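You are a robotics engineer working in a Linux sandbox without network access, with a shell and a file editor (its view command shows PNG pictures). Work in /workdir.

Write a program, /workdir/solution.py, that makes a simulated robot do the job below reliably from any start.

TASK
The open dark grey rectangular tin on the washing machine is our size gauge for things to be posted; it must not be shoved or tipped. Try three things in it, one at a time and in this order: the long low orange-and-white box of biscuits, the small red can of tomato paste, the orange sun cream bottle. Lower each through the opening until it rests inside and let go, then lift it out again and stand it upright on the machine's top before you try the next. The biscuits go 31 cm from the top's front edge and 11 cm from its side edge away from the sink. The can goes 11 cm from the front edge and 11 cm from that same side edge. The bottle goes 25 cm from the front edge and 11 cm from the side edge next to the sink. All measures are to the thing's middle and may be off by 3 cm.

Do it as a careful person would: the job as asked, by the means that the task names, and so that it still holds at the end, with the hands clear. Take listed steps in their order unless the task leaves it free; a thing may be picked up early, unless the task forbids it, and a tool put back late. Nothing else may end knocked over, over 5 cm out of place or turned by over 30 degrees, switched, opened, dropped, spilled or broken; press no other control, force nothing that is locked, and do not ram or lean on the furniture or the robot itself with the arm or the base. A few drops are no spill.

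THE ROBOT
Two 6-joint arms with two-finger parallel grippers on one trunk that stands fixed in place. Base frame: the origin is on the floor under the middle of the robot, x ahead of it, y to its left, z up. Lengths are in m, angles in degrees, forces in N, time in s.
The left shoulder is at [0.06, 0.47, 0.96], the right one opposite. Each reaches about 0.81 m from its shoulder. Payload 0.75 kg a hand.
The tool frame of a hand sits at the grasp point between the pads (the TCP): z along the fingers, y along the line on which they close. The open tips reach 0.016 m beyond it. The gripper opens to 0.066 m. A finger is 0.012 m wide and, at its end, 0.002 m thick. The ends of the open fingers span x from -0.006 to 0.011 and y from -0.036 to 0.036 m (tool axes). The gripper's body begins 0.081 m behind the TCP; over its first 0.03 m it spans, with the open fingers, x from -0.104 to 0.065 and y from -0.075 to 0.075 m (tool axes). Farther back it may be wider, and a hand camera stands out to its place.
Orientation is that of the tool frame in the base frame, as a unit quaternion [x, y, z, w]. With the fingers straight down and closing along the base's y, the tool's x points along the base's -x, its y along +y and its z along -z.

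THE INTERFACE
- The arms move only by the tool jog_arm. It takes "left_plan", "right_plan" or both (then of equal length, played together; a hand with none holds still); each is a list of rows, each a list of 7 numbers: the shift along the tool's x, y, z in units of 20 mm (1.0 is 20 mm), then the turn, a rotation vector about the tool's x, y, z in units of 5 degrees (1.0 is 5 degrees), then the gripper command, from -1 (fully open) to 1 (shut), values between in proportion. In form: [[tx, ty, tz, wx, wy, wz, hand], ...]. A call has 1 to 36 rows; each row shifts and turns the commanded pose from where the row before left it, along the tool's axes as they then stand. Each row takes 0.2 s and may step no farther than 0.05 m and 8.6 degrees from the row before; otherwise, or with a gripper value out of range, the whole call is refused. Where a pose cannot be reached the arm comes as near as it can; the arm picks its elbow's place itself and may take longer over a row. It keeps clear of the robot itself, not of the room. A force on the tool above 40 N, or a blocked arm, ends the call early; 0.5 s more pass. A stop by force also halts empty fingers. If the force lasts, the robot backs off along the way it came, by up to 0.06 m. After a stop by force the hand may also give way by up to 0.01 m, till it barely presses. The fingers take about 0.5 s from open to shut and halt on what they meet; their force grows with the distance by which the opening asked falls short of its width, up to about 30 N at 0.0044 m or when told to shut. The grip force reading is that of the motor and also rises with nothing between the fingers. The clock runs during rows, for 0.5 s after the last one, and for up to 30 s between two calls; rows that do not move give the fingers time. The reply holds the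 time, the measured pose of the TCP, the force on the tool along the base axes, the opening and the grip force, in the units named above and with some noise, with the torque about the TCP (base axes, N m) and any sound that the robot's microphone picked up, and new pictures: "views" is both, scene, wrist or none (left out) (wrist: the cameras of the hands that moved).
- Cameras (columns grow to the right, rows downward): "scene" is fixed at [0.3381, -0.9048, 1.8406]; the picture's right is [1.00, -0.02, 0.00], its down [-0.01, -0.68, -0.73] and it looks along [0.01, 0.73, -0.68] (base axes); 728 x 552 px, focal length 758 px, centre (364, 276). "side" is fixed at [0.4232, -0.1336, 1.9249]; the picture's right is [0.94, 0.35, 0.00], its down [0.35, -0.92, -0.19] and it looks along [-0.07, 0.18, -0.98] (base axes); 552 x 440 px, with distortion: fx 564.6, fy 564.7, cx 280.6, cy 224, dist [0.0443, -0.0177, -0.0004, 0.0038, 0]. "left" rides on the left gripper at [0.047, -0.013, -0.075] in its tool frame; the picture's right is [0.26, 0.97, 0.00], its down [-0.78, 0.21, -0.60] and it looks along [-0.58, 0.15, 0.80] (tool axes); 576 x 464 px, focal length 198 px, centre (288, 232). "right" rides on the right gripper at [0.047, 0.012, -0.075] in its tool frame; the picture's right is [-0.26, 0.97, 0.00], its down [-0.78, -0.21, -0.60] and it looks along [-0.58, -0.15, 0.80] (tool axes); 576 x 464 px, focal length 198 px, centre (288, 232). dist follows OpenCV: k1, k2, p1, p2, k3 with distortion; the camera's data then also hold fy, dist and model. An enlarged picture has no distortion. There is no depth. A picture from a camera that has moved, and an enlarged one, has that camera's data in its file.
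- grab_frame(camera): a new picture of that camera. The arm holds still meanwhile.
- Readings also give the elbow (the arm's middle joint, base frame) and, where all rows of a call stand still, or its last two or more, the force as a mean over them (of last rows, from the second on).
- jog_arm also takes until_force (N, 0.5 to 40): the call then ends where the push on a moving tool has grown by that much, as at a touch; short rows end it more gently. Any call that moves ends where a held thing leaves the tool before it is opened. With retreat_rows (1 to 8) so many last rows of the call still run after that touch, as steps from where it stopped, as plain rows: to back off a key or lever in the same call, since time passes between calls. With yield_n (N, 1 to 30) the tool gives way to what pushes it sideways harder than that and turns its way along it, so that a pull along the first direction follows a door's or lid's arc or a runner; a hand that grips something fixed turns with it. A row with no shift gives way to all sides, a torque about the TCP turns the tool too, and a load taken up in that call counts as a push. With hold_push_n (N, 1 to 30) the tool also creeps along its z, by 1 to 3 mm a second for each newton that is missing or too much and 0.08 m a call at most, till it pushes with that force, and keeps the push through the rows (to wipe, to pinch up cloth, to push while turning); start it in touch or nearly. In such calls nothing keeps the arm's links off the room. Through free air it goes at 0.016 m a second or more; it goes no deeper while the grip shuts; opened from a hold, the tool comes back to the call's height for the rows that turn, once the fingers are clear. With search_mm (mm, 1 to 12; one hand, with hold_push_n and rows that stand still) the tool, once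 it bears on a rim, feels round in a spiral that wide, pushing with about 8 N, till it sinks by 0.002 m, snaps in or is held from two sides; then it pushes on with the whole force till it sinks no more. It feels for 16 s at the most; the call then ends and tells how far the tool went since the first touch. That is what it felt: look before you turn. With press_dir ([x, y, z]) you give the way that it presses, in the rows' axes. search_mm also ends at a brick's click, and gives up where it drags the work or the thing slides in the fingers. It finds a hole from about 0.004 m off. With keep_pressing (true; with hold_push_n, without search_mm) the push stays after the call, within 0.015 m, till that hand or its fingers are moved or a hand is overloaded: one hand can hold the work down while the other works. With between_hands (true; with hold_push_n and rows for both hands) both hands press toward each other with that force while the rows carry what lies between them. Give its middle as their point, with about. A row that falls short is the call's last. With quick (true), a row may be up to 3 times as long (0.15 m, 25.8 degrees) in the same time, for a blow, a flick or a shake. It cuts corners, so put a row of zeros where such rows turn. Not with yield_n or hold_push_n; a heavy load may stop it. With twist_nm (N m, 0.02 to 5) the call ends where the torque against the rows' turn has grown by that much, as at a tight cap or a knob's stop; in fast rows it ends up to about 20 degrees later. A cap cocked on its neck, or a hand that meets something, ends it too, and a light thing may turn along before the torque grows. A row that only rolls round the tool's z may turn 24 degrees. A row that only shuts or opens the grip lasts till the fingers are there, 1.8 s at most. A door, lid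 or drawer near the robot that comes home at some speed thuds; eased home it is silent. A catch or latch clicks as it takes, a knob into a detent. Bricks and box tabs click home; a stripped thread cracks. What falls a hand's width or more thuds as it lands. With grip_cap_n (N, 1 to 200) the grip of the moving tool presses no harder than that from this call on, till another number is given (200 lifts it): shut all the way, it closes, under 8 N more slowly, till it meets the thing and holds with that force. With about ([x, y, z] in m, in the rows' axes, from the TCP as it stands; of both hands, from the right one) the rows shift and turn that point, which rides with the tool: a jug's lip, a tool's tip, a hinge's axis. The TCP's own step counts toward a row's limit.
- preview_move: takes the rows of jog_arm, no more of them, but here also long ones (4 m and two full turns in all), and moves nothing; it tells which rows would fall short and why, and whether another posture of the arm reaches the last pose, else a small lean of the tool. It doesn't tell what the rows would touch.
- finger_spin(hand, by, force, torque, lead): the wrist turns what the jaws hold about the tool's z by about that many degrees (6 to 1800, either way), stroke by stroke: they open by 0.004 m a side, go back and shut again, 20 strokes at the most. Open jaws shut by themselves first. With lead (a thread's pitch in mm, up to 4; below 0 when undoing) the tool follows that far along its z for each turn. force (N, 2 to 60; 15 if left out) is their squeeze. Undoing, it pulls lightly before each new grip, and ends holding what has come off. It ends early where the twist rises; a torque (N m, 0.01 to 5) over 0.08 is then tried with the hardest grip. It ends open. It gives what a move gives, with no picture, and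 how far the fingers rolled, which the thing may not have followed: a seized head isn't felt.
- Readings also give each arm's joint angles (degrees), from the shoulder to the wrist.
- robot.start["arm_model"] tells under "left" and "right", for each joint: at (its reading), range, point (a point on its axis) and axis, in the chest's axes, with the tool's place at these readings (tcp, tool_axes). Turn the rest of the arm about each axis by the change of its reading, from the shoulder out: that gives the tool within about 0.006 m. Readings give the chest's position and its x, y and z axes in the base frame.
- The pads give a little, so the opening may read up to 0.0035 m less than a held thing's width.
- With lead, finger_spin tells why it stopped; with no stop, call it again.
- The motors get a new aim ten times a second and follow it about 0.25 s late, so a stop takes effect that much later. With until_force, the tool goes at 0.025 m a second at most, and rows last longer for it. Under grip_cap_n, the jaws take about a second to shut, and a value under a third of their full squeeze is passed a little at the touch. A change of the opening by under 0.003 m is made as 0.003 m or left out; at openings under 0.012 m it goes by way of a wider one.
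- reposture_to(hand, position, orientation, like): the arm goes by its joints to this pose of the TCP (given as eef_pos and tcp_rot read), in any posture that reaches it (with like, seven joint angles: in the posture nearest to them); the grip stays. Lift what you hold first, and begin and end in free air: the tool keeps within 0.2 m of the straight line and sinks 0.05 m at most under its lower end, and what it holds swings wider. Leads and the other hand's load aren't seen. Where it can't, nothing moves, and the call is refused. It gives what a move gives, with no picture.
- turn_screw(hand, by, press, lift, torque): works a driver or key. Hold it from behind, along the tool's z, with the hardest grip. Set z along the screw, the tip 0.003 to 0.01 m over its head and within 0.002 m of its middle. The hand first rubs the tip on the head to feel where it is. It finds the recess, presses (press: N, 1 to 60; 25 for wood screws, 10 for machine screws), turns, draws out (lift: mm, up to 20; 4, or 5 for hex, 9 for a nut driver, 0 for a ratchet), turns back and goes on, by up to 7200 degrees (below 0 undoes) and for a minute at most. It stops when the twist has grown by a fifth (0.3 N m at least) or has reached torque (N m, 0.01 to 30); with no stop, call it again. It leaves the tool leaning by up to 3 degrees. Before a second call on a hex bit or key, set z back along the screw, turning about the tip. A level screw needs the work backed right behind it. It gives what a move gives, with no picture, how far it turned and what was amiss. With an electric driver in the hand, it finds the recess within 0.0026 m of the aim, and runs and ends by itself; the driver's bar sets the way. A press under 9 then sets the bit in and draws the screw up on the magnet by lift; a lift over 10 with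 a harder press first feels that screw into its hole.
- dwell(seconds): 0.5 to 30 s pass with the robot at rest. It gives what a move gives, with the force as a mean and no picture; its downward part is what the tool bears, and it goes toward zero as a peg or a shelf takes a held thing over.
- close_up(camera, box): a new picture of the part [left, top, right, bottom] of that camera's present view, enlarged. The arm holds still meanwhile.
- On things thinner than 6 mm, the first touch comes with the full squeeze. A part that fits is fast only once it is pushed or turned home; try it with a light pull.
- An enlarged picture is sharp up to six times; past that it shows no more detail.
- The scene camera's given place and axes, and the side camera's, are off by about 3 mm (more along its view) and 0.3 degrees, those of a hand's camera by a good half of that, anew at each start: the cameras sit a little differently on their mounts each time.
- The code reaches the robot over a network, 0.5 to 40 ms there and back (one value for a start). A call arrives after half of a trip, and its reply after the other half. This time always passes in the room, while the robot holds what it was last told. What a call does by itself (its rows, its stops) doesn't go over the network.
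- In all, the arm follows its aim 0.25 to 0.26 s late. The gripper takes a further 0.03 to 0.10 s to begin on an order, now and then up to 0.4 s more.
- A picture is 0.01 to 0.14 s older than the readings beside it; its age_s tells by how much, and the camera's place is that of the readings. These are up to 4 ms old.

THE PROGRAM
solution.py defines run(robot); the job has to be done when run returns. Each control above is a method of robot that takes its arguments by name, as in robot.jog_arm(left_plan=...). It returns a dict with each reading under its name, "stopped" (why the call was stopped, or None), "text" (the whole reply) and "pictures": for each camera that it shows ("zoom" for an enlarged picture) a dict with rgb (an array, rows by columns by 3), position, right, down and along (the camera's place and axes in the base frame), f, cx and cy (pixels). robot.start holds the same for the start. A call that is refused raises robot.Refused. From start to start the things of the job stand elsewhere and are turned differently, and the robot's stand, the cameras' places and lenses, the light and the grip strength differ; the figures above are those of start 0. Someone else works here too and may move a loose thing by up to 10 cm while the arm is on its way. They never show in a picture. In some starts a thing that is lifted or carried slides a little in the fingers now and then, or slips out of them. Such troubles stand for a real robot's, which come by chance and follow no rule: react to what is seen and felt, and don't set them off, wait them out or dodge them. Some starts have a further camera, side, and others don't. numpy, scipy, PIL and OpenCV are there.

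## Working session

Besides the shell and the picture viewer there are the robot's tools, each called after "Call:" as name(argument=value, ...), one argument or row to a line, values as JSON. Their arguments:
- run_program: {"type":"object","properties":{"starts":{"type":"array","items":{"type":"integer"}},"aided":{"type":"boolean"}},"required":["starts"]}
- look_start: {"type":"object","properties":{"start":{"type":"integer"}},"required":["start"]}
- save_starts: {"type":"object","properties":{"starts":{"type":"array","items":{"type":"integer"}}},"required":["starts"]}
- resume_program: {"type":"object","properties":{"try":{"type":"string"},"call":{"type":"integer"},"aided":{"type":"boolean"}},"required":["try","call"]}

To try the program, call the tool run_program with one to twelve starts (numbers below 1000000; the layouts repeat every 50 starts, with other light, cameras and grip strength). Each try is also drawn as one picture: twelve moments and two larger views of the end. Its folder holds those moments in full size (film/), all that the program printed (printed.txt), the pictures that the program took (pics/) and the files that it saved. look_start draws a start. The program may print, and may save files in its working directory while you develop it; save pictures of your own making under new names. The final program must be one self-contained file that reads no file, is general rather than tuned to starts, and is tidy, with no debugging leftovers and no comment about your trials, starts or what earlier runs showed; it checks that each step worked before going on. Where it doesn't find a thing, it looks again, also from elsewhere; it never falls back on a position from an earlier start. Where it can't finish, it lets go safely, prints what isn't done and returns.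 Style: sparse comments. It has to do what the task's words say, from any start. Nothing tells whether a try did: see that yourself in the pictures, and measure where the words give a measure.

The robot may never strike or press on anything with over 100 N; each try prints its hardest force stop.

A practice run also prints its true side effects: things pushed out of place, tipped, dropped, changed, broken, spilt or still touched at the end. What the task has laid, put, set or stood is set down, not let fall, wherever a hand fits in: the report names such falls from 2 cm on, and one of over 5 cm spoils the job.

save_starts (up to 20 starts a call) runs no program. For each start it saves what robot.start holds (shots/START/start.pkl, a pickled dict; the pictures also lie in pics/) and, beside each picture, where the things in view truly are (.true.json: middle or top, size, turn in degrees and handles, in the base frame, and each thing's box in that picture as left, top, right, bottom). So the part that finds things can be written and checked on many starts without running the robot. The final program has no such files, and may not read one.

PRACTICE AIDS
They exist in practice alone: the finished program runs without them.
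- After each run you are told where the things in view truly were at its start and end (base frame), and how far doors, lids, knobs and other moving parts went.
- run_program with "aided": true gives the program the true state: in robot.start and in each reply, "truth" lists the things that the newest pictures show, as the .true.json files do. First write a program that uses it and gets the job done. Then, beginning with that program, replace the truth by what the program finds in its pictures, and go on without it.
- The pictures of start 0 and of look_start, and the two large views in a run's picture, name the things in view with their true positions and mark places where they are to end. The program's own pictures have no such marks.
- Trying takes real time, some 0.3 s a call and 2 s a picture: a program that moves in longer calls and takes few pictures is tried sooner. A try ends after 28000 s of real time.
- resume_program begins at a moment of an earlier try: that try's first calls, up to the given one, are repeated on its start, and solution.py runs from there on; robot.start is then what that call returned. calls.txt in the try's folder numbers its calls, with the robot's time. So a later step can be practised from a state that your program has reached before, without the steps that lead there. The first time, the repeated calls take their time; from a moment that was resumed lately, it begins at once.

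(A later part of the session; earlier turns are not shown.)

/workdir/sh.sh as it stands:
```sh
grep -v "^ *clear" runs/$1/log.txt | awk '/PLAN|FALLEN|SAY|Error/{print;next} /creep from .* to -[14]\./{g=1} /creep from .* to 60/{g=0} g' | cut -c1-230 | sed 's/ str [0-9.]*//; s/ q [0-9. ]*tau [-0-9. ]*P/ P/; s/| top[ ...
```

Call:
resume_program(
  try="022_start2",
  call=79,
  aided=true,
)

```text
start 2: the program ran to its end; ended at 366 s after 209 calls; force stops 1, the hardest at 40 N; side effects: tomato paste tin is still touched; tomato paste tin was dropped, not set down; picture: runs/026_start2/film.png
truly, at the start (base frame, m): box of biscuits middle [0.466, 0.253, 0.857], turned -90.0 degrees; dark box top [0.489, -0.011, 0.824], turned 97.0 degrees; washer top top [0.504, 0.024, 0.82], turned 180.0 degrees; tin middle [0.545, -0.165, 0.855], turned 95.0 degrees; sun cream bottle middle [0.385, -0.181, 0.895], turned 127.0 degrees; biscuit tin middle [0.489, -0.011, 0.87], turned 97.0 degrees; washing machine programme dial middle [0.248, 0.009, 0.724], turned to 0.0 degrees (shut 0.0, open 315.0); washing machine cold wash key middle [0.258, -0.108, 0.695], slid to -0.0 (shut 0.0, open 0.003); washing machine no-spin key middle [0.258, -0.144, 0.695], slid to -0.0 (shut 0.0, open 0.003); washing machine start key middle [0.258, -0.18, 0.695], slid to -0.0 (shut 0.0, open 0.003); washing machine power key middle [0.258, -0.216, 0.695], slid to -0.0 (shut 0.0, open 0.003); washing machine soap drawer middle [0.323, 0.202, 0.714], slid to 0.0 (shut 0.0, open 0.15)
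truly, at the end (base frame, m): box of biscuits middle [0.466, 0.253, 0.857], turned -90.0 degrees; dark box top [0.497, -0.006, 0.824], turned 97.0 degrees; tin middle [0.505, 0.0, 0.968], turned -111.0 degrees; sun cream bottle middle [0.385, -0.181, 0.895], turned 127.0 degrees; biscuit tin middle [0.497, -0.006, 0.87], turned 97.0 degrees; box of cocoa middle [0.71, -0.042, 0.877], turned 180.0 degrees; washing machine programme dial middle [0.248, 0.009, 0.724], turned to 0.0 degrees (shut 0.0, open 315.0); washing machine soap drawer middle [0.323, 0.202, 0.714], slid to 0.0 (shut 0.0, open 0.15); washing machine power key middle [0.258, -0.216, 0.695], slid to -0.0 (shut 0.0, open 0.003)
truly, parts that move: washing machine programme dial turns from 0 (shut) to 315 (open) degrees: 0 at the start, 0 to 0 on the way, 0 at the end; washing machine cold wash key slides from 0 (shut) to 3 (open) mm: -0 at the start, -0 to -0 on the way, -0 at the end; washing machine no-spin key slides from 0 (shut) to 3 (open) mm: -0 at the start, -0 to -0 on the way, -0 at the end; washing machine start key slides from 0 (shut) to 3 (open) mm: -0 at the start, -0 to -0 on the way, -0 at the end; washing machine power key slides from 0 (shut) to 3 (open) mm: -0 at the start, -0 to -0 on the way, -0 at the end; washing machine soap drawer slides from 0 (shut) to 150 (open) mm: 0 at the start, 0 to 0 on the way, 0 at the end; drinking water tap lever turns from 0 (shut) to 80 (open) degrees: 0 at the start, 0 to 0 on the way, 0 at the end
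```

```bash
cd /workdir; ./sh.sh 025_start7 | grep -v "^    c" | cut -c1-150; echo; ./sh.sh 026_start2 | grep -v "^    c" | cut -c1-150
```

```text
FALLEN can in tin frame [-40.7  -6.  -19. ] axis [-93.4 -35.6   0. ] true tilt 90 cpu 11
PLAN c17 t265 can shift left cost 11.3 pitch 100 level -3 lean 10
  creep from 13.3 to -4.0
  crept to -2.2 (-4.0) in 6, off [-0.5 -0.4  0.  -0.1  0.2 -0.1]
  slide [10.8  3.5 -0.3  1.5  6.4 30. ]
   !! call 49 LEFT
   !! call 51 LEFT
  slid, off [ 0.2 -1.5  4.  -0.5 -0.3 -0.6]
   truth [('can', [0.493, 0.094, 0.85], 133.0, 90), , ('tin', [0.528, 0.112, 0.87], 19.0, 0)]
LOOK 6 c61 t325.0 cpu 0.1 left [ 0.9  1.4  0.7 -0.1  0.   0.1] 7/0.67  | tin 13/0.85 e(2 -2 0 -0.0d) | can 5/0.72 e(1 -3 1) 
  slide [ 5.2  6.1 -0.   5.6  3.2 30. ]
  slid, off [ 1.3  0.3 -0.1 -0.2 -0.1 -0.3]
   truth [('can', [0.499, 0.095, 0.85], 161.0, 90), , ('tin', [0.528, 0.112, 0.87], 19.0, 0)]
LOOK 7 c74 t332.1 cpu 0.1 left [ 0.4  0.6 -0.3 -0.1 -0.   0. ] 6/0.72  | tin 13/0.82 e(2 -2 0 0.0d) | can 5/0.78 e(3 -3 1) 
  slide [ 0.8  1.7  1.5  9.2  0.8 29.9]
  slid, off [-0.3 -0.3  0.6 -0.2 -0.1 -0.8]
   truth [('can', [0.505, 0.092, 0.85], -176.0, 90), , ('tin', [0.528, 0.112, 0.87], 19.0, 0)]
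LOOK 8 c87 t339.1 cpu 0.1 left [-1.1  0.2  0.4  0.2 -0.  -0.1] 9/0.94  | tin 15/0.95 e(2 -2 0 0.1d) | can 5/0.76 e(2 -3 1) 
  slide [13.8  5.9  1.2  4.1 -5.6 12.6]
  slid, off [-0.5 -3.4  3.3 -0.7  0.1 -0.1]
   truth [('can', [0.518, 0.092, 0.851], -172.0, 90), , ('tin', [0.528, 0.112, 0.87], 19.0, 0)]
LOOK 9 c97 t343.9 cpu 0.2 left [ 0.9 -0.3 -0.6  0.1  0.   0.2] 11/0.84  | tin 14/0.91 e(3 -2 0 0.3d) | can 5/0.51 e(3 -2 0) 
  slide [0.1 4.7 0.2 0.9 0.2 9.5]
  slid, off [-0.6  1.5  0.4  0.5  0.1 -0.3]
   truth [('can', [0.521, 0.094, 0.851], -172.0, 90), , ('tin', [0.528, 0.112, 0.87], 19.0, 0)]
LOOK 10 c106 t348.1 cpu 0.1 left [ 0.4  0.  -0.1  0.  -0.   0.1] 11/0.90  | tin 14/0.94 e(3 -1 0 0.5d) | can 5/0.64 e(3 -1 0) 
  slide [ 6.7  5.3  1.3  4.7 -7.8 10.5]
  slid, off [-2.2 -1.8  1.3 -0.1  0.6 -0.7]
   truth [('can', [0.527, 0.096, 0.85], -172.0, 90), , ('tin', [0.528, 0.112, 0.87], 19.0, 0)]
LOOK 11 c116 t353.1 cpu 0.1 left [ 0.5  0.   0.1 -0.1 -0.1  0.1] 12/0.96  | tin 14/0.91 e(3 -1 -0 0.6d) | can 8/0.81 e(3 -1 1) 
FALLEN can in tin frame [ -5.6 -13.  -19. ] axis [-18.5 -98.3   0.1] true tilt 90 cpu 10
PLAN c125 t359 can laid left cost 13.4 roll -4 pitch -101 depth 36

FALLEN can in tin frame [ 25.3 -14.  -19. ] axis [ 84.5 -53.5  -0. ] true tilt 90 cpu 12
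PLAN c15 t151 can shift left cost 15.3 pitch -85 level -5 lean 10
  creep from 12.8 to -4.0
  crept to -3.5 (-4.0) in 3, off [-0.1 -0.8 -0.  -0.1 -0.2 -0.1]
  slide [ -7.5  -4.8  -0.8   9.2  -0.8 -29.9]
   !! call 42 LEFT
   !! call 47 None ['left hand out of reach, approached as far as the arm can: row 1 (row 1: the arm is stretched; short by 0.002 m and 5.0 degrees)']
  slid, off [-5.7  7.4  5.4 -0.6 -0.3  2.2]
   truth [('can', [0.499, 0.019, 0.85], -37.0, 90), , ('tin', [0.497, -0.006, 0.87], 97.0, 0)]
LOOK 6 c54 t201.8 cpu 0.1 left [ 0.1  1.   0.6 -0.  -0.1 -0.2] 13/0.77  | tin 17/0.90 e(-7 3 0 -0.2d) | can 10/0.83 e(-7 5 1) 
  slide [ -2.5  -8.6  -2.1   6.5  -7.4 -29.9]
   !! call 57 None ['left hand out of reach, approached as far as the arm can: row 1 (row 1: the arm is stretched; short by 0.003 m and 3.0 degrees)']
  slid, off [-1.5 -1.5  3.2  0.3  0.2  0.8]
   truth [('can', [0.496, 0.011, 0.85], -53.0, 90), , ('tin', [0.497, -0.006, 0.87], 97.0, 0)]
LOOK 7 c67 t209.1 cpu 0.1 left [ 2.1 -0.   0.6  0.  -0.2 -0.2] 9/0.88  | tin 19/0.92 e(-7 3 0 -0.3d) | can 11/0.74 e(-3 6 1) 
  slide [ 0.7 -5.3  0.5 -3.9  0.7 -5.8]
  slid, off [-0.6 -0.1  0.7  0.1  0.2  0.2]
   truth [('can', [0.499, 0.005, 0.85], -57.0, 90), , ('tin', [0.497, -0.006, 0.87], 97.0, 0)]
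LOOK 8 c76 t213.5 cpu 0.1 left [ 0.4 -0.4  0.6 -0.  -0.1 -0.1] 9/0.85  | tin 18/0.89 e(-7 3 0 -0.3d) | can 11/0.76 e(-3 5 1) 
FALLEN can in tin frame [ 12.1  -5.6 -19.1] axis [ 44.3 -89.6   0. ] true tilt 90 cpu 12
PLAN c85 t220 can shift right cost 7.3 pitch 103 level -8 lean 16
  creep from 16.5 to -4.0
  crept to -2.8 (-4.0) in 7, off [ 0.7  0.8 -0.   0.2 -0.3  0.3]
  slide [  1.1  -6.1   0.6  -2.9   3.2 -26. ]
   !! call 120 LEFT
   !! call 121 LEFT
  slid, off [-0.   1.3  3.8  0.3 -0.1  0.7]
   truth [('can', [0.5, 0.006, 0.85], -60.0, 90), , ('tin', [0.497, -0.006, 0.87], 97.0, 0)]
LOOK 13 c130 t284.9 cpu 0.2 right [-0.4 -0.1 -0.  -0.1 -0.1  0.3] 10/0.91  | tin 17/0.95 e(-7 2 0 -0.3d) | can 9/0.82 e(-7 3 1) 
  slide [  2.1  -4.5  -0.9   5.6   8.2 -20.7]
  slid, off [ 0.2  0.5  0.3 -0.3 -0.1  0.4]
   truth [('can', [0.506, 0.002, 0.85], -75.0, 90), , ('tin', [0.497, -0.006, 0.87], 97.0, 0)]
LOOK 14 c141 t290.6 cpu 0.1 right [-1.  -0.3  0.1  0.   0.  -0. ] 12/0.90  | tin 19/0.97 e(-7 2 0 -0.4d) | can 9/0.80 e(-7 3 1) 
  slide [ 0.5  1.6 -0.   2.4  4.4 -7. ]
  slid, off [ 0.  -1.5  0.4 -0.2 -0.1  0.1]
   truth [('can', [0.509, 0.002, 0.85], -81.0, 90), , ('tin', [0.497, -0.006, 0.87], 97.0, 0)]
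LOOK 15 c150 t294.9 cpu 0.1 right [-0.7  0.3  0.3 -0.   0.  -0. ] 10/0.92  | tin 18/0.93 e(-7 2 0 -0.3d) | can 9/0.87 e(-8 3 1) 
FALLEN can in tin frame [  7.1 -12.4 -19. ] axis [   2.4 -100.     0.1] true tilt 90 cpu 10
PLAN c158 t300 can laid left cost 39.6 roll -8 pitch -104 depth 53
```

```bash
cd /workdir && cat mk.sh && ./mk.sh && wc -l src/*.py solution.py && cat src/a_head.py src/b2_kin.py src/b_shapes.py
```

```text
#!/bin/bash
cd /workdir; cat src/*.py tail.py > solution.py; python3 -m py_compile solution.py && echo ok
ok
   107 src/a_head.py
    45 src/b2_kin.py
   108 src/b_shapes.py
   104 src/c_vision.py
   264 src/d_world.py
   127 src/e_find.py
   321 src/f_plan.py
   214 src/g_arm.py
   288 src/h_job.py
  1677 solution.py
  3255 total
"""Try the biscuits, the can and the bottle in the gauge tin, then stand each at its place on the washing machine."""
import contextlib
import copy
import itertools

import cv2
import numpy as np
from scipy.spatial.transform import Rotation

TOP_Z, TOP_DEPTH, TOP_WIDTH = 0.82, 0.487, 0.58
TIN_HALF, TIN_HEIGHT, TIN_WALL, TIN_FLOOR = np.array([0.085, 0.06]), 0.1, 0.003, 0.004
HALF = {  # half sizes; every thing's frame is at its middle
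    "tin": np.r_[TIN_HALF, TIN_HEIGHT / 2],
    "biscuits": np.array([0.07, 0.025, 0.0375]),
    "can": np.array([0.027, 0.027, 0.035]),
    "bottle": np.array([0.023, 0.023, 0.075]),
    "cocoa": np.array([0.04, 0.02, 0.0575]),
}
GOALS = {  # in the order of the job; x and y from the middle of the top, whose side at +y is away from the sink
    "biscuits": (0.31 - TOP_DEPTH / 2, TOP_WIDTH / 2 - 0.11),
    "can": (0.11 - TOP_DEPTH / 2, TOP_WIDTH / 2 - 0.11),
    "bottle": (0.25 - TOP_DEPTH / 2, 0.11 - TOP_WIDTH / 2),
}
ROUND = ("can", "bottle")
HANDS = ("left", "right")
OPEN = 0.066
UP = np.array([0.0, 0.0, 1.0])
DEG = np.pi / 180


# ---------------------------------------------------------------- geometry

def turn(vectors):
    return Rotation.from_rotvec(np.reshape(vectors, (-1, 3))).as_matrix().reshape(np.shape(vectors) + (3,))


def turn_vector(matrix):
    return Rotation.from_matrix(matrix).as_rotvec()


def frame(position=(0, 0, 0), axes=np.eye(3)):
    position, axes = np.asarray(position, float), np.asarray(axes, float)
    out = np.zeros(np.broadcast_shapes(position.shape[:-1], axes.shape[:-2]) + (4, 4))
    out[..., :3, :3], out[..., :3, 3], out[..., 3, 3] = axes, position, 1
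    return out


def inverse(pose):
    axes = np.swapaxes(pose[..., :3, :3], -1, -2)
    return frame(-(axes @ pose[..., :3, 3:])[..., 0], axes)


def apply(pose, points):
    return points @ np.swapaxes(pose[..., :3, :3], -1, -2) + pose[..., None, :3, 3]


def carried(poses, point):
    return (poses[..., :3, :3] @ point[..., None])[..., 0] + poses[..., :3, 3]


def nudge(pose, change):
    return frame(pose[:3, 3] + change[:3], turn(change[3:]) @ pose[:3, :3])


def gap(goal, pose):
    """The shift and the turn, in base axes, that take pose to goal."""
    return np.r_[goal[:3, 3] - pose[:3, 3], turn_vector(goal[:3, :3] @ pose[:3, :3].T)]


def unit(vectors):
    return vectors / np.maximum(np.linalg.norm(vectors, axis=-1, keepdims=True), 1e-12)


def ramp(value, low, high):
    return np.clip((value - low) / (high - low), 0, 1)


def grid(*axes):
    return np.stack(np.meshgrid(*axes, indexing="ij"), -1).reshape(-1, len(axes))


def rectangle(half_x, half_y, z, radius=0.0):
    angles = np.linspace(0, np.pi / 2, 4) if radius else np.zeros(1)
    return [(sx * (half_x - radius) + radius * np.cos(a + k * np.pi / 2),
             sy * (half_y - radius) + radius * np.sin(a + k * np.pi / 2), z)
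            for k, (sx, sy) in enumerate(((1, 1), (-1, 1), (-1, -1), (1, -1))) for a in angles]


def circle(radius, z):
    return [(radius * np.cos(a), radius * np.sin(a), z) for a in np.arange(20) * np.pi / 10]


def read_pose(reply, hand):
    return frame(reply[hand + "_eef_pos"], Rotation.from_quat(reply[hand + "_tcp_rot"]).as_matrix())


def other_hand(hand):
    return HANDS[hand == HANDS[0]]


def headings(angles):
    return turn(np.asarray(angles, float)[..., None] * UP)


BALL = unit(grid((-1, 0, 1), (-1, 0, 1), (-1, 0, 1)).astype(float))


# ---------------------------------------------------------------- arm geometry

TOOL = np.array([[0.0, 0, 1], [0, 1, 0], [-1, 0, 0]])


class Linkage:
    """One arm. Its angles: bearing, rise of the upper arm, elbow bend, forearm roll, wrist bend, wrist roll."""

    def __init__(self, model, chest):
        points = np.array(model["point"], float)
        self.shoulder = points[1] + chest
        self.upper, self.fore, self.hand = (np.linalg.norm(a - b) for a, b in (
            (points[3], points[1]), (points[5], points[3]), (np.array(model["tcp"]), points[5])))

    def stretch(self, pose):
        return np.linalg.norm(pose[..., :3, 3] - self.hand * pose[..., :3, 2] - self.shoulder, axis=-1)

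    def span(self, bend):
        return np.sqrt(self.upper ** 2 + self.fore ** 2 + 2 * self.upper * self.fore * np.cos(bend))

    def angles(self, pose):
        x, y, z = np.moveaxis(pose[..., :3, 3] - self.hand * pose[..., :3, 2] - self.shoulder, -1, 0)
        cosine = (x * x + y * y + z * z - self.upper ** 2 - self.fore ** 2) / (2 * self.upper * self.fore)
        bend = np.arccos(np.clip(cosine, -1, 1))
        bearing = np.arctan2(y, x)
        rise = np.arctan2(z, np.hypot(x, y)) + np.arctan2(self.fore * np.sin(bend), self.upper + self.fore * np.cos(bend))
        forearm = Rotation.from_euler("ZY", np.stack([bearing, bend - rise], -1).reshape(-1, 2)).as_matrix()
        m = np.swapaxes(forearm, 1, 2).reshape(pose.shape[:-2] + (3, 3)) @ pose[..., :3, :3] @ TOOL.T
        return np.stack([bearing, rise, bend, np.arctan2(m[..., 1, 0], -m[..., 2, 0]),
                         np.arccos(np.clip(m[..., 0, 0], -1, 1)), np.arctan2(m[..., 0, 1], m[..., 0, 2])], -1)

    def chain(self, angles):
        """The tool's pose, and each joint's axis and place."""
        axes, place, joints = np.eye(3), self.shoulder, []
        for angle, axis, length in zip(angles, np.eye(3)[[2, 1, 1, 0, 1, 0]] * [[1], [-1], [1], [1], [1], [1]],
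                                       (0, self.upper, 0, self.fore, 0, self.hand)):
            joints.append((axes @ axis, place))
            axes = axes @ turn(axis * angle)
            place = place + length * axes[:, 0]
        return frame(place, axes @ TOOL), np.array(joints)

    def pose(self, angles):
        return self.chain(angles)[0]


# ---------------------------------------------------------------- shapes

UNCLEAR, HIDDEN, PLAIN, LIGHT, DARK, BROWN, ORANGE, RED = range(-2, 6)


class Solid:
    """A convex solid made of stacked rings. Its faces have a paint when seen squarely and one when seen aslant."""

    def __init__(self, rings, paint, step=0.004, aslant=None):
        rings = np.array(rings, float)
        levels, n = rings.shape[:2]

        def side(level, j):
            return 0 if level < 0 else 1 if level == levels - 1 else 2 + level * n + j % n

        faces = [rings[0], rings[-1]] + [rings[[i, i, i + 1, i + 1], [j, (j + 1) % n, (j + 1) % n, j]]
                                         for i in range(levels - 1) for j in range(n)]
        centres = np.array([face.mean(0) for face in faces])
        normals = unit(np.array([np.cross(face, np.roll(face, -1, 0)).sum(0) for face in faces]))
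        self.normals = normals * np.sign(((centres - rings.mean((0, 1))) * normals).sum(1))[:, None]
        self.offsets = (self.normals * centres).sum(1)
        self.paint, self.aslant = (
            np.array([rule(*face) if callable(rule) else rule for face in zip(centres, self.normals)])
            for rule in (paint, paint if aslant is None else aslant))
        edges = [(rings[i, j], rings[i, (j + 1) % n], side(i - 1, j), side(i, j))
                 for i in range(levels) for j in range(n)]
        edges += [(rings[i, j], rings[i + 1, j], side(i, j - 1), side(i, j))
                  for i in range(levels - 1) for j in range(n)]
        rows = []
        for start, end, a, b in edges:
            length = np.linalg.norm(end - start)
            count = max(1, round(length / step))
            rows += [np.r_[start + (end - start) * (k + 0.5) / count, unit(end - start), length / count, a, b]
                     for k in range(count)]
        rows = np.array(rows)
        self.points, self.tangents, self.lengths = rows[:, :3], rows[:, 3:6], rows[:, 6]
        self.sides, self.centres = rows[:, 7:].astype(int), centres

    def outline(self, eyes, stride):
        """For each eye, the edge points that show, with the face that marks the edge and its paint."""
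        facing = (unit(eyes[:, None] - self.centres) * self.normals).sum(-1)
        paint = np.where(facing > 0, np.where(facing > 0.32, self.paint, self.aslant), HIDDEN)
        rank = paint[:, self.sides[::stride]]
        eye, point = np.nonzero((rank[..., 0] != rank[..., 1]) & (rank.min(-1) > UNCLEAR))
        rank = rank[eye, point]
        return eye, point * stride, self.sides[point * stride, rank.argmax(1)], rank.max(1)

    def cast(self, eye, points, margin):
        """The part of the way from eye to each point after which the solid is met."""
        room = self.offsets + margin - self.normals @ eye
        speed = (points - eye) @ self.normals.T
        reach = room / np.where(np.abs(speed) < 1e-12, 1e-12, speed)
        enter = np.where(speed < 0, reach, -np.inf).max(1)
        leave = np.where(speed >= 0, reach, np.inf).min(1)
        return np.where((enter < leave) & (leave > 0), enter, np.inf)


def block(low, high):
    return np.array(list(itertools.product(*zip(low, high))), float)


def cuboid(half, paint, shift=(0, 0, 0)):
    return Solid(np.array([rectangle(half[0], half[1], z) for z in (-half[2], half[2])]) + shift, paint)


SOLIDS = {
    "top": [Solid([rectangle(TOP_DEPTH / 2 - inset, TOP_WIDTH / 2 - inset, z, 0.013 - inset)
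                   for inset, z in ((0.003, -0.022), (0, -0.016), (0, -0.008), (0.0025, -0.0025), (0.008, 0))],
                  LIGHT, step=0.012)],
    "tin": [Solid([rectangle(*(TIN_HALF - inset), z, 0.008 - inset)
                   for inset, z in ((0.001, -0.05), (0, -0.048), (0, 0.049), (0.001, 0.05))], DARK,
                  aslant=lambda centre, normal: UNCLEAR if np.abs(normal[:2]).max() > 0.99 else DARK)],
    "biscuits": [cuboid(HALF["biscuits"] - 0.0002, lambda centre, normal: PLAIN if abs(normal[1]) > 0.5 else ORANGE)],
    "can": [Solid([circle(*ring) for ring in ((0.0264, -0.035), (0.0266, 0.0165), (0.0267, 0.03), (0.0274, 0.035))],
                  lambda centre, normal: RED if 0.02 < centre[2] < 0.03 else PLAIN, aslant=PLAIN)],
    "bottle": [Solid([circle(*ring) for ring in ((0.021, -0.075), (0.023, -0.072), (0.023, 0.036), (0.0205, 0.044),
                                                 (0.0152, 0.0505))], ORANGE),
               Solid([circle(0.015, z) for z in (0.0505, 0.075)], PLAIN)],
    "cocoa": [Solid([rectangle(*HALF["cocoa"] * (1, 1, k)) for k in (-1, 0, 1)],
                    lambda centre, normal: PLAIN if abs(normal[1]) > 0.5 and centre[2] < 0 else BROWN)],
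}
TIN_WALLS = [cuboid(np.where(along, TIN_WALL / 2, HALF["tin"]), DARK, along * sign * (HALF["tin"] - TIN_WALL / 2))
             for along in np.eye(3)[:2] for sign in (1, -1)]

# A finger's sections: z, least and greatest x, and how far its two faces lie beyond half the opening.
FINGER = np.array([(16, -3.5, 8.5, 0, 2), (-11, -14, 13, 3.5, 14.5), (-32, -22, 18, 6.5, 24.5),
                   (-40, -25, 26, 7.5, 26.5), (-48, -28, 28, 8, 27.5), (-56, -22, 24, 8, 27.5),
                   (-72, -20, 20, 8, 27.5)]) / 1000
HAND_BLOCKS = np.array([((-20, -76, -97), (20, 76, -72)), ((-36, -35, -97), (33, 35, -86)),
                        ((-36, -30, -200), (24, 30, -97)), ((-113, -27, -137), (-36, 27, -94))]) / 1000
HAND_CAMERA = {"left": np.array([(20, -24, -92), (66, -2, -69)]) / 1000,
               "right": np.array([(20, 2, -92), (66, 24, -69)]) / 1000}


def finger_rings(width, side):
    return np.array([[(x, side * (width / 2 + y), z) for x, y in ((x0, y0), (x1, y0), (x1, y1), (x0, y1))]
                     for z, x0, x1, y0, y1 in FINGER])


def finger_parts(width):
    return [rings[k:k + 2].reshape(-1, 3) for rings in (finger_rings(width, 1), finger_rings(width, -1))
            for k in range(len(FINGER) - 1)]


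def hand_parts(hand, width):
    return finger_parts(width) + [block(*limits) for limits in (*HAND_BLOCKS, HAND_CAMERA[hand])]
```

```bash
cd /workdir && cat src/c_vision.py src/d_world.py
```

```text
# ---------------------------------------------------------------- pictures

# For each paint: the colour channel, its sign, and ramps for the step across an edge and for the level inside.
CUES = np.array([(0, 0, -2, -1, -2, -1), (0, 1, 0.03, 0.25, -0.9, -0.5), (0, -1, 0.1, 0.6, 0.5, 1.0),
                 (0, -1, 0.1, 0.6, 0.3, 0.7), (1, 1, 0.05, 0.16, 0.14, 0.24), (2, 1, 0.08, 0.25, 0.15, 0.3)])


def channels(rgb):
    total = rgb.sum(-1) + 0.06
    return np.stack([np.log(total / 3), (rgb[..., 0] - rgb[..., 2]) / total, (rgb[..., 0] - rgb[..., 1]) / total], -1)


def edge_cue(paint, inside, outside):
    """How well the colours on the two sides of a point suit an edge of that paint, from 0 to 1."""
    channel, sign, *limits = np.moveaxis(CUES[paint], -1, 0)
    pick = np.broadcast_to(channel.astype(int)[..., None], inside.shape[:-1] + (1,))
    level, beyond = (sign * np.take_along_axis(side, pick, -1)[..., 0] for side in (inside, outside))
    return ramp(level - beyond, *limits[:2]) * ramp(level, *limits[2:])


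class View:
    """A white-balanced picture with its camera's data."""

    def __init__(self, camera, picture):
        self.camera, self.f = camera, float(picture["f"])
        self.eye = camera + " eye" if camera in HANDS else camera
        self.centre = np.array([picture["cx"], picture["cy"]]) - 0.5
        axes = np.column_stack([picture[key] for key in ("right", "down", "along")])
        self.given = frame(picture["position"], Rotation.from_matrix(axes).as_matrix())
        rgb = np.asarray(picture["rgb"], np.float32)
        if picture.get("dist") is not None:
            lens = np.array([[self.f, 0, self.centre[0]], [0, picture.get("fy", self.f), self.centre[1]], [0, 0, 1]])
            square = lens.copy()
            square[1, 1] = self.f
            rgb = cv2.undistort(rgb, lens, np.asarray(picture["dist"], float), None, square)
        pixels = rgb[::4, ::4].reshape(-1, 3)
        darkest = pixels.min(1)
        low, high = np.percentile(darkest, (85, 97))
        white = np.maximum(pixels[(darkest >= low) & (darkest <= high)].mean(0), 1)
        self.rgb = cv2.GaussianBlur(rgb / white, (0, 0), 0.7)
        self.size = np.array(rgb.shape[1::-1])
        self.free = np.ones(rgb.shape[:2], np.uint8)

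    def project(self, local):
        return self.centre + self.f * local[..., :2] / np.maximum(local[..., 2:], 1e-3)

    def sample(self, image, uv, mode=cv2.INTER_LINEAR):
        uv = np.clip(uv, -9, 9999).astype(np.float32)
        return cv2.remap(image, uv[..., 0], uv[..., 1], mode)

    def pixel(self, image, uv):
        column, row = np.clip(np.rint(uv), 0, self.size - 1).astype(int).T
        return image[row, column]

    def cover(self, parts, border):
        """Marks the pixels behind convex parts, given in camera axes, as of no use."""
        for part in parts:
            if part[:, 2].min() > 0.005:
                hull = cv2.convexHull(np.clip(self.project(part), -9999, 9999).astype(np.int32))
                cv2.fillConvexPoly(self.free, hull, 0)
                cv2.polylines(self.free, [hull], True, 0, 2 * border)

    def edges_across(self, uv, normals, paint, reach, free):
        """For each point, the few best edges along its normal: offsets in pixels and strengths."""
        span = int(np.ceil(reach.max())) + 4
        steps = np.arange(-span, span + 1.0)
        line = uv[:, None] + steps[:, None] * normals[:, None]
        aside = 1.2 * normals[:, None, ::-1] * (1, -1)
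        colours = sum(self.sample(self.rgb, line + k * aside) for k in (-1, 0, 1)) / 3
        seen = self.sample(free, line, cv2.INTER_NEAREST) > 0
        slope = np.linalg.norm(colours[:, 4:-2] - colours[:, 2:-4], axis=-1)
        before, peak, after = slope[:, :-2], slope[:, 1:-1], slope[:, 2:]
        levels, count = channels(colours), peak.shape[1]
        strength = np.maximum(*(edge_cue(paint[:, None], levels[:, 4 - k:][:, :count], levels[:, 4 + k:][:, :count])
                                for k in (2, 4))) * ramp(peak, 0.008, 0.04)
        plain = paint == PLAIN
        strength[plain] *= 0.7 * ramp(peak[plain], 0.015, 0.1)
        strength *= (peak > before) & (peak >= after) & seen[:, :-8] & seen[:, 4:-4] & seen[:, 8:]
        strength *= np.abs(steps[4:-4]) <= reach[:, None]
        strength *= np.sqrt(peak / np.maximum(cv2.dilate(peak * (strength > 0.2), np.ones((1, 9))), peak + 1e-6))
        offsets = steps[4:-4] + 0.5 * (after - before) / np.maximum(2 * peak - before - after, 1e-6)
        best = np.argsort(-strength, 1)[:, :4]
        return np.take_along_axis(offsets, best, 1), np.take_along_axis(strength, best, 1)


def outline_in(view, solid, poses, stride=1):
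    """The marked edges of a solid that stands at each of the poses, which are in camera axes."""
    which, index, face, paint = solid.outline(inverse(poses)[:, :3, 3], stride)
    axes, origin = poses[which, :3, :3], poses[which, :3, 3]
    points, tangents, inward = (np.einsum("nij,nj->ni", axes, vectors) for vectors in (
        solid.points[index], solid.tangents[index], solid.centres[face] - solid.points[index]))
    points += origin
    plane = np.cross(points, tangents)
    plane *= -np.sign((plane * inward).sum(1))[:, None]
    uv = view.project(points)
    found = dict(which=which, points=points, uv=uv, normals=unit(plane[:, :2]), paint=paint,
                 length=stride * solid.lengths[index] * np.linalg.norm(plane, axis=1) / np.linalg.norm(points, axis=1))
    return rows_of(found, (points[:, 2] > 0.02) & ((uv > 4) & (uv < view.size - 5)).all(1))


def rows_of(table, keep):
    return {key: column[keep] for key, column in table.items()}


# ---------------------------------------------------------------- the world as far as it is known

BLOCKS = (*SOLIDS, "scene", "side", *(hand + part for hand in HANDS for part in ("", " eye", " joints")))
PART = {name: slice(6 * k, 6 * k + 6) for k, name in enumerate(BLOCKS)}
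WORTH = np.array([0.35, 1, 1, 1, 1, 2])  # how much an edge of each paint says about a thing being there


def spread(*sizes):
    """Standard deviations given in mm and degrees."""
    return np.array(sizes, float) * np.repeat([0.001, DEG], 3)


def upright(pose):
    return pose[2, 2] > 0.99


def resting_doubt(name, pose, mm, degrees):
    """The uncertainty of a thing at rest. Unless it leans on something, it can only have slid and turned."""
    if not upright(pose) and abs(pose[2, 2]) > 0.02:
        return spread(mm, mm, mm / 3, degrees, degrees, degrees)
    return spread(mm, mm, 0.03, 0.02, 0.02, 0.02 if name in ROUND and upright(pose) else degrees)


class World:
    """Poses of things, hands and cameras with their joint uncertainty, refined by fitting edges to pictures."""

    def __init__(self, start):
        self.base, self.holder, self.angles, self.width, self.dropped = {}, {}, {}, {}, set()
        self.x, self.cov = np.zeros(6 * len(BLOCKS)), np.eye(6 * len(BLOCKS)) * 1e-8
        self.links = {hand: Linkage(start["arm_model"][hand], start["chest position"]) for hand in HANDS}
        for hand in HANDS:
            self.put(hand, frame(), spread(4, 4, 3, 0.3, 0.3, 0.3))
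            self.take_reading(hand, start)
            # The joints' zero errors are large, but they nearly cancel at the fingertips.
            tool, joints = self.links[hand].chain(self.angles[hand])
            shifts = np.cross(joints[:, 0], tool[:3, 3] - joints[:, 1]).T
            info = np.diag((np.array([2, 1.5, 2, 5, 2, 4]) * DEG) ** -2) + shifts.T @ shifts / 0.008 ** 2
            self.cov[PART[hand + " joints"], PART[hand + " joints"]] = np.linalg.inv(info)

    def copy(self):
        twin = copy.copy(self)
        twin.base, twin.holder, twin.x, twin.cov = dict(self.base), dict(self.holder), self.x.copy(), self.cov.copy()
        return twin

    def adopt(self, twin):
        self.base, self.holder, self.x, self.cov = twin.base, twin.holder, twin.x, twin.cov

    def take_reading(self, hand, reply):
        self.angles[hand] = self.links[hand].angles(read_pose(reply, hand))
        self.width[hand] = reply[hand + "_grip_width"]

    def put(self, name, pose, doubt, holder=None):
        part = PART[name]
        self.base[name], self.holder[name] = pose, holder
        self.x[part] = self.cov[part, :] = self.cov[:, part] = 0
        self.cov[part, part] = np.diag(doubt ** 2)

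    def forget(self, name):
        self.base.pop(name, None)
        self.holder[name] = None

    def attach(self, name, hand):
        """Takes a thing as held from now on; the closing fingers have drawn it to their middle."""
        local = inverse(self.pose(hand)) @ self.pose(name)
        local[1, 3] -= (local[:3, 3] + local[:3, 2] * (local[:3, 2] @ (PAD - local[:3, 3])))[1]
        if name in ROUND:  # its own x is counted the way that the fingers point
            local = local @ frame(axes=headings(np.arctan2(local[2, 1], local[2, 0])))
        self.put(name, local, spread(2.5, 1.5, 2.5, 3, 3, 3), hand)
        self.dropped.discard(name)

    def settle(self, name, pose, doubt):
        """Takes a thing as left at about this pose, standing or lying."""
        axis = pose[:3, 2]
        level = UP if axis[2] > 0.7 else unit(axis * (1, 1, 0))
        pose = resting(self, name, pose[:3, 3], Rotation.align_vectors(level, axis)[0].as_matrix() @ pose[:3, :3])
        self.put(name, pose, resting_doubt(name, pose, doubt, doubt))

    def loosen(self, name, doubt):
        self.cov[PART[name], PART[name]] += np.diag(doubt ** 2)

    def chain(self, hand):
        return self.links[hand].chain(self.angles[hand] + self.x[PART[hand + " joints"]])

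    def linkage(self, hand):
        """The arm as it truly stands: its shoulder lies off by as much as its hand does."""
        link = copy.copy(self.links[hand])
        link.shoulder = link.shoulder + self.x[PART[hand]][:3]
        return link

    def pose(self, name):
        own = nudge(self.chain(name)[0] if name in HANDS else self.base[name], self.x[PART[name]])
        return self.pose(self.holder[name]) @ own if self.holder[name] else own

    def as_read(self, hand, pose):
        """What the readings tell when the hand truly is at pose."""
        link = self.links[hand]
        return link.pose(link.angles(nudge(pose, -self.x[PART[hand]])) - self.x[PART[hand + " joints"]])

    def twists(self, name):
        """How a body's shift (at the base origin) and turn follow from the state."""
        holder = self.holder[name]
        out = self.twists(holder) if holder else np.zeros((6, len(self.x)))
        axes = self.pose(holder)[:3, :3] if holder else np.eye(3)
        lever = np.cross(self.pose(name)[:3, 3], axes.T).T
        out[:, PART[name]] = np.block([[axes, lever], [np.zeros((3, 3)), axes]])
        if name in HANDS:
            joints = self.chain(name)[1]
            out[:, PART[name + " joints"]] = np.c_[np.cross(joints[:, 1], joints[:, 0]), joints[:, 0]].T
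        return out

    def unsure(self, hand):
        turns = self.twists(hand)[3:]
        return np.trace(turns @ self.cov @ turns.T) > (2 * DEG) ** 2

    def things(self):
        return [name for name in SOLIDS if name in self.base]

    def view(self, camera, picture, reply):
        """Takes in a picture and masks the robot's own parts in it."""
        view = View(camera, picture)
        if view.eye not in self.base and camera in HANDS:
            mount = inverse(read_pose(reply, camera)) @ view.given
            self.put(view.eye, mount, spread(1.5, 1.5, 1.5, 0.2, 0.2, 0.2), camera)
        elif view.eye not in self.base:
            self.put(view.eye, view.given, spread(3.5, 3.5, 3.5, 0.35, 0.35, 0.35))
        back = inverse(self.pose(view.eye))
        for hand in HANDS:
            parts = finger_parts(self.width[hand]) if hand == camera else hand_parts(hand, self.width[hand])
            parts = [apply(self.pose(hand), part) for part in parts]
            if hand != camera:
                tool, joints = self.chain(hand)
                spine = (joints[0, 1] - 0.13 * UP, *joints[[0, 2, 4], 1], tool[:3, 3] - 0.14 * tool[:3, 2])
                parts += [np.r_[a + BALL * radius, b + BALL * radius]
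                          for a, b, radius in zip(spine, spine[1:], (0.085, 0.065, 0.055, 0.048))]
            view.cover([apply(back, part) for part in parts], 5)
        return view

    def cast(self, camera, points, owner=None, solid=None):
        """The part of the way from the camera to each point that no other thing hides."""
        out = np.full(len(points), np.inf)
        for name in self.things():
            if name == "top" or name == owner == "tin":
                continue
            back = inverse(self.pose(name))
            eye, local = (back @ camera)[:3, 3], apply(back, points)
            near = np.linalg.norm(np.cross(unit(local - eye), eye), axis=1) < np.linalg.norm(HALF[name]) + 0.003
            for other in TIN_WALLS if name == "tin" else SOLIDS[name]:
                if other is not solid and near.any():
                    met = other.cast(eye, local[near], -0.001 if name == owner else 0.0015)
                    out[near] = np.minimum(out[near], met)
        return out

    def measure(self, view, width):
        """Edge points of all known things in a view, with candidates for where the picture has them."""
        camera, tables = self.pose(view.eye), []
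        bodies = [(name, solid) for name in self.things() for solid in SOLIDS[name]]
        if view.camera in HANDS:
            bodies += [(view.camera, Solid(finger_rings(self.width[view.camera], side)[:3], DARK)) for side in (1, -1)]
        for name, solid in bodies:
            local = inverse(camera) @ self.pose(name)
            m = outline_in(view, solid, local[None])
            free = np.ones_like(view.free) if name in HANDS else view.free
            keep = (view.pixel(free, m["uv"]) > 0) & (self.cast(camera, apply(camera, m["points"]), name, solid) >= 1)
            if name in HANDS:
                keep &= apply(inverse(local), m["points"])[:, 2] > FINGER[2, 0] + 0.002
            if not keep.any():
                continue
            m = rows_of(m, keep)
            depth = m["points"][:, 2:]
            slope = np.c_[m["normals"], -(m["normals"] * m["points"][:, :2] / depth).sum(1)] * view.f / depth
            slope = slope @ camera[:3, :3].T
            m["jacobian"] = (np.c_[slope, np.cross(apply(camera, m["points"]), slope)]
                             @ (self.twists(name) - self.twists(view.eye)))
            m["doubt"] = np.sqrt(((m["jacobian"] @ self.cov) * m["jacobian"]).sum(1))
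            m["noise"] = np.hypot(0.5, np.linalg.norm(slope, axis=1) * (0.0012 if name == "top" else 0.0005))
            reach = np.clip(3 * width * m["doubt"] + 3 * m["noise"] + 2, 4, 60)
            m["offsets"], m["strength"] = view.edges_across(m["uv"], m["normals"], m["paint"], reach, free)
            m["share"] = m["length"] / (0.15 if name == "top" else 0.04) * ramp(view.f / depth[:, 0], 150, 700)
            m["name"], m["camera"] = np.repeat(name, keep.sum()), np.repeat(view.camera, keep.sum())
            tables.append(m)
        return tables

    def fit(self, views, guess=None):
        """Refines the state. Tells, for each thing and camera, how much outline showed and what part of it matched."""
        prior, stiffness = self.x.copy(), np.linalg.inv(self.cov)
        stages = (1, 0.7, 0.5, 0.35), (0.35, 0.25, 0.18, 0.12, 0.08), (0.08, 0.04, 0, 0)
        if guess is not None:
            self.x, stages = guess.copy(), stages[1:]
        for widths in stages:
            tables = [table for view in views for table in self.measure(view, widths[0])]
            if not tables:
                self.x = prior
                return {}
            m = {key: np.concatenate([table[key] for table in tables]) for key in tables[0]}
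            step = np.zeros_like(prior)
            for width in np.repeat(widths, 3):
                sigma = np.hypot(width * m["doubt"], 1.5 * m["noise"])
                misses = m["offsets"] - (m["jacobian"] @ step)[:, None]
                like = m["strength"] * np.exp(-0.5 * (misses / sigma[:, None]) ** 2)
                like /= like.sum(1, keepdims=True) + 0.15
                weight = m["share"] / (m["noise"] ** 2 + (0.3 * width * m["doubt"]) ** 2)
                info = stiffness + (m["jacobian"].T * weight * like.sum(1)) @ m["jacobian"]
                pull = m["jacobian"].T @ (weight * (like * m["offsets"]).sum(1)) - stiffness @ (self.x - prior)
                step = np.linalg.solve(info, pull)
            self.x += step
        self.cov = np.linalg.inv(info)
        self.last = dict(m, like=like, step=step)  # DEV
        shown, matched = m["share"] * WORTH[m["paint"]] + 1e-9, np.minimum(like.sum(1) / 0.8, 1)
        groups = {name: m["name"] == name for name in self.things()}
        groups.update({view.eye: (m["camera"] == view.camera) & (m["name"] != view.camera) for view in views})
        return {name: (shown @ rows, np.average(matched, weights=shown * rows))
                for name, rows in groups.items() if rows.any()}

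    def refit(self, view):
        """The state that suits a hand's picture best, out of fits begun from many places."""
        random, results = np.random.default_rng(0), []
        for draw in range(14):
            trial = self.copy()
            guess = self.x + np.linalg.cholesky(self.cov) @ random.normal(size=len(self.x)) if draw else None
            shown, matched = trial.fit([view], guess).get(view.eye, (0, 0))
            surprise = (trial.x - self.x) @ np.linalg.solve(self.cov, trial.x - self.x)
            results.append((shown * (matched - 0.5) - 0.05 * surprise, trial.x))
        return max(results, key=lambda result: result[0])[1]

    def scores(self, name, poses, view, slack):
        """Rough evidence in one view for the thing standing at each pose, give or take slack."""
        camera, levels = self.pose(view.eye), channels(view.rgb)
        pixels = grid(*(np.arange(1, n, 3) for n in view.size))
        rays = np.c_[(pixels - view.centre) / view.f, np.ones(len(pixels))]
        depth = self.cast(camera, apply(camera, rays)).reshape(len(range(1, view.size[0], 3)), -1).T
        depth = cv2.resize(np.minimum(depth, 9), tuple(view.size.tolist()), interpolation=cv2.INTER_NEAREST) * view.free
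        total = np.zeros(len(poses))
        for solid, first in itertools.product(SOLIDS[name], range(0, len(poses), 4000)):
            m = outline_in(view, solid, inverse(camera) @ poses[first:first + 4000], 3)
            m = rows_of(m, view.pixel(depth, m["uv"]) > m["points"][:, 2])
            scale = view.f / m["points"][:, 2]
            across = m["normals"] * np.maximum(slack * scale, 2)[:, None]
            inside, outside = view.pixel(levels, m["uv"] - across), view.pixel(levels, m["uv"] + across)
            cue = edge_cue(m["paint"], inside, outside)
            cue *= np.where(m["paint"] == PLAIN, ramp(np.abs(inside - outside)[:, 0], 0.03, 0.25), 1)
            weight = m["length"] * WORTH[m["paint"]] * ramp(scale, 150, 700)
            total += np.bincount(m["which"] + first, weight * (cue - 0.3), len(poses))
        return total

    def search(self, name, poses, views, slack):
        """The best supported of the poses, refined: a world with the thing in it, and the thing's support."""
        if not len(poses):
            return self, (0, 0)
        total = sum(self.scores(name, poses, view, slack) for view in views)
        best, support = self, (0, 0)
        for _ in range(4):
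            pose = poses[total.argmax()]
            if total.max() <= 0:
                break
            total[np.abs(poses - pose).max(1) @ [2, 2, 2, 50] < 1] = 0
            trial = self.copy()
            doubt = spread(10, 10, 0.3, 0.03, 0.03, 2) if name == "top" else resting_doubt(name, pose, 6, 5)
            trial.put(name, pose, doubt)
            shown, matched = trial.fit(views).get(name, (0, 0))
            if shown * (matched - 0.4) > support[0] * (support[1] - 0.4):
                best, support = trial, (shown, matched)
        return best, support
```

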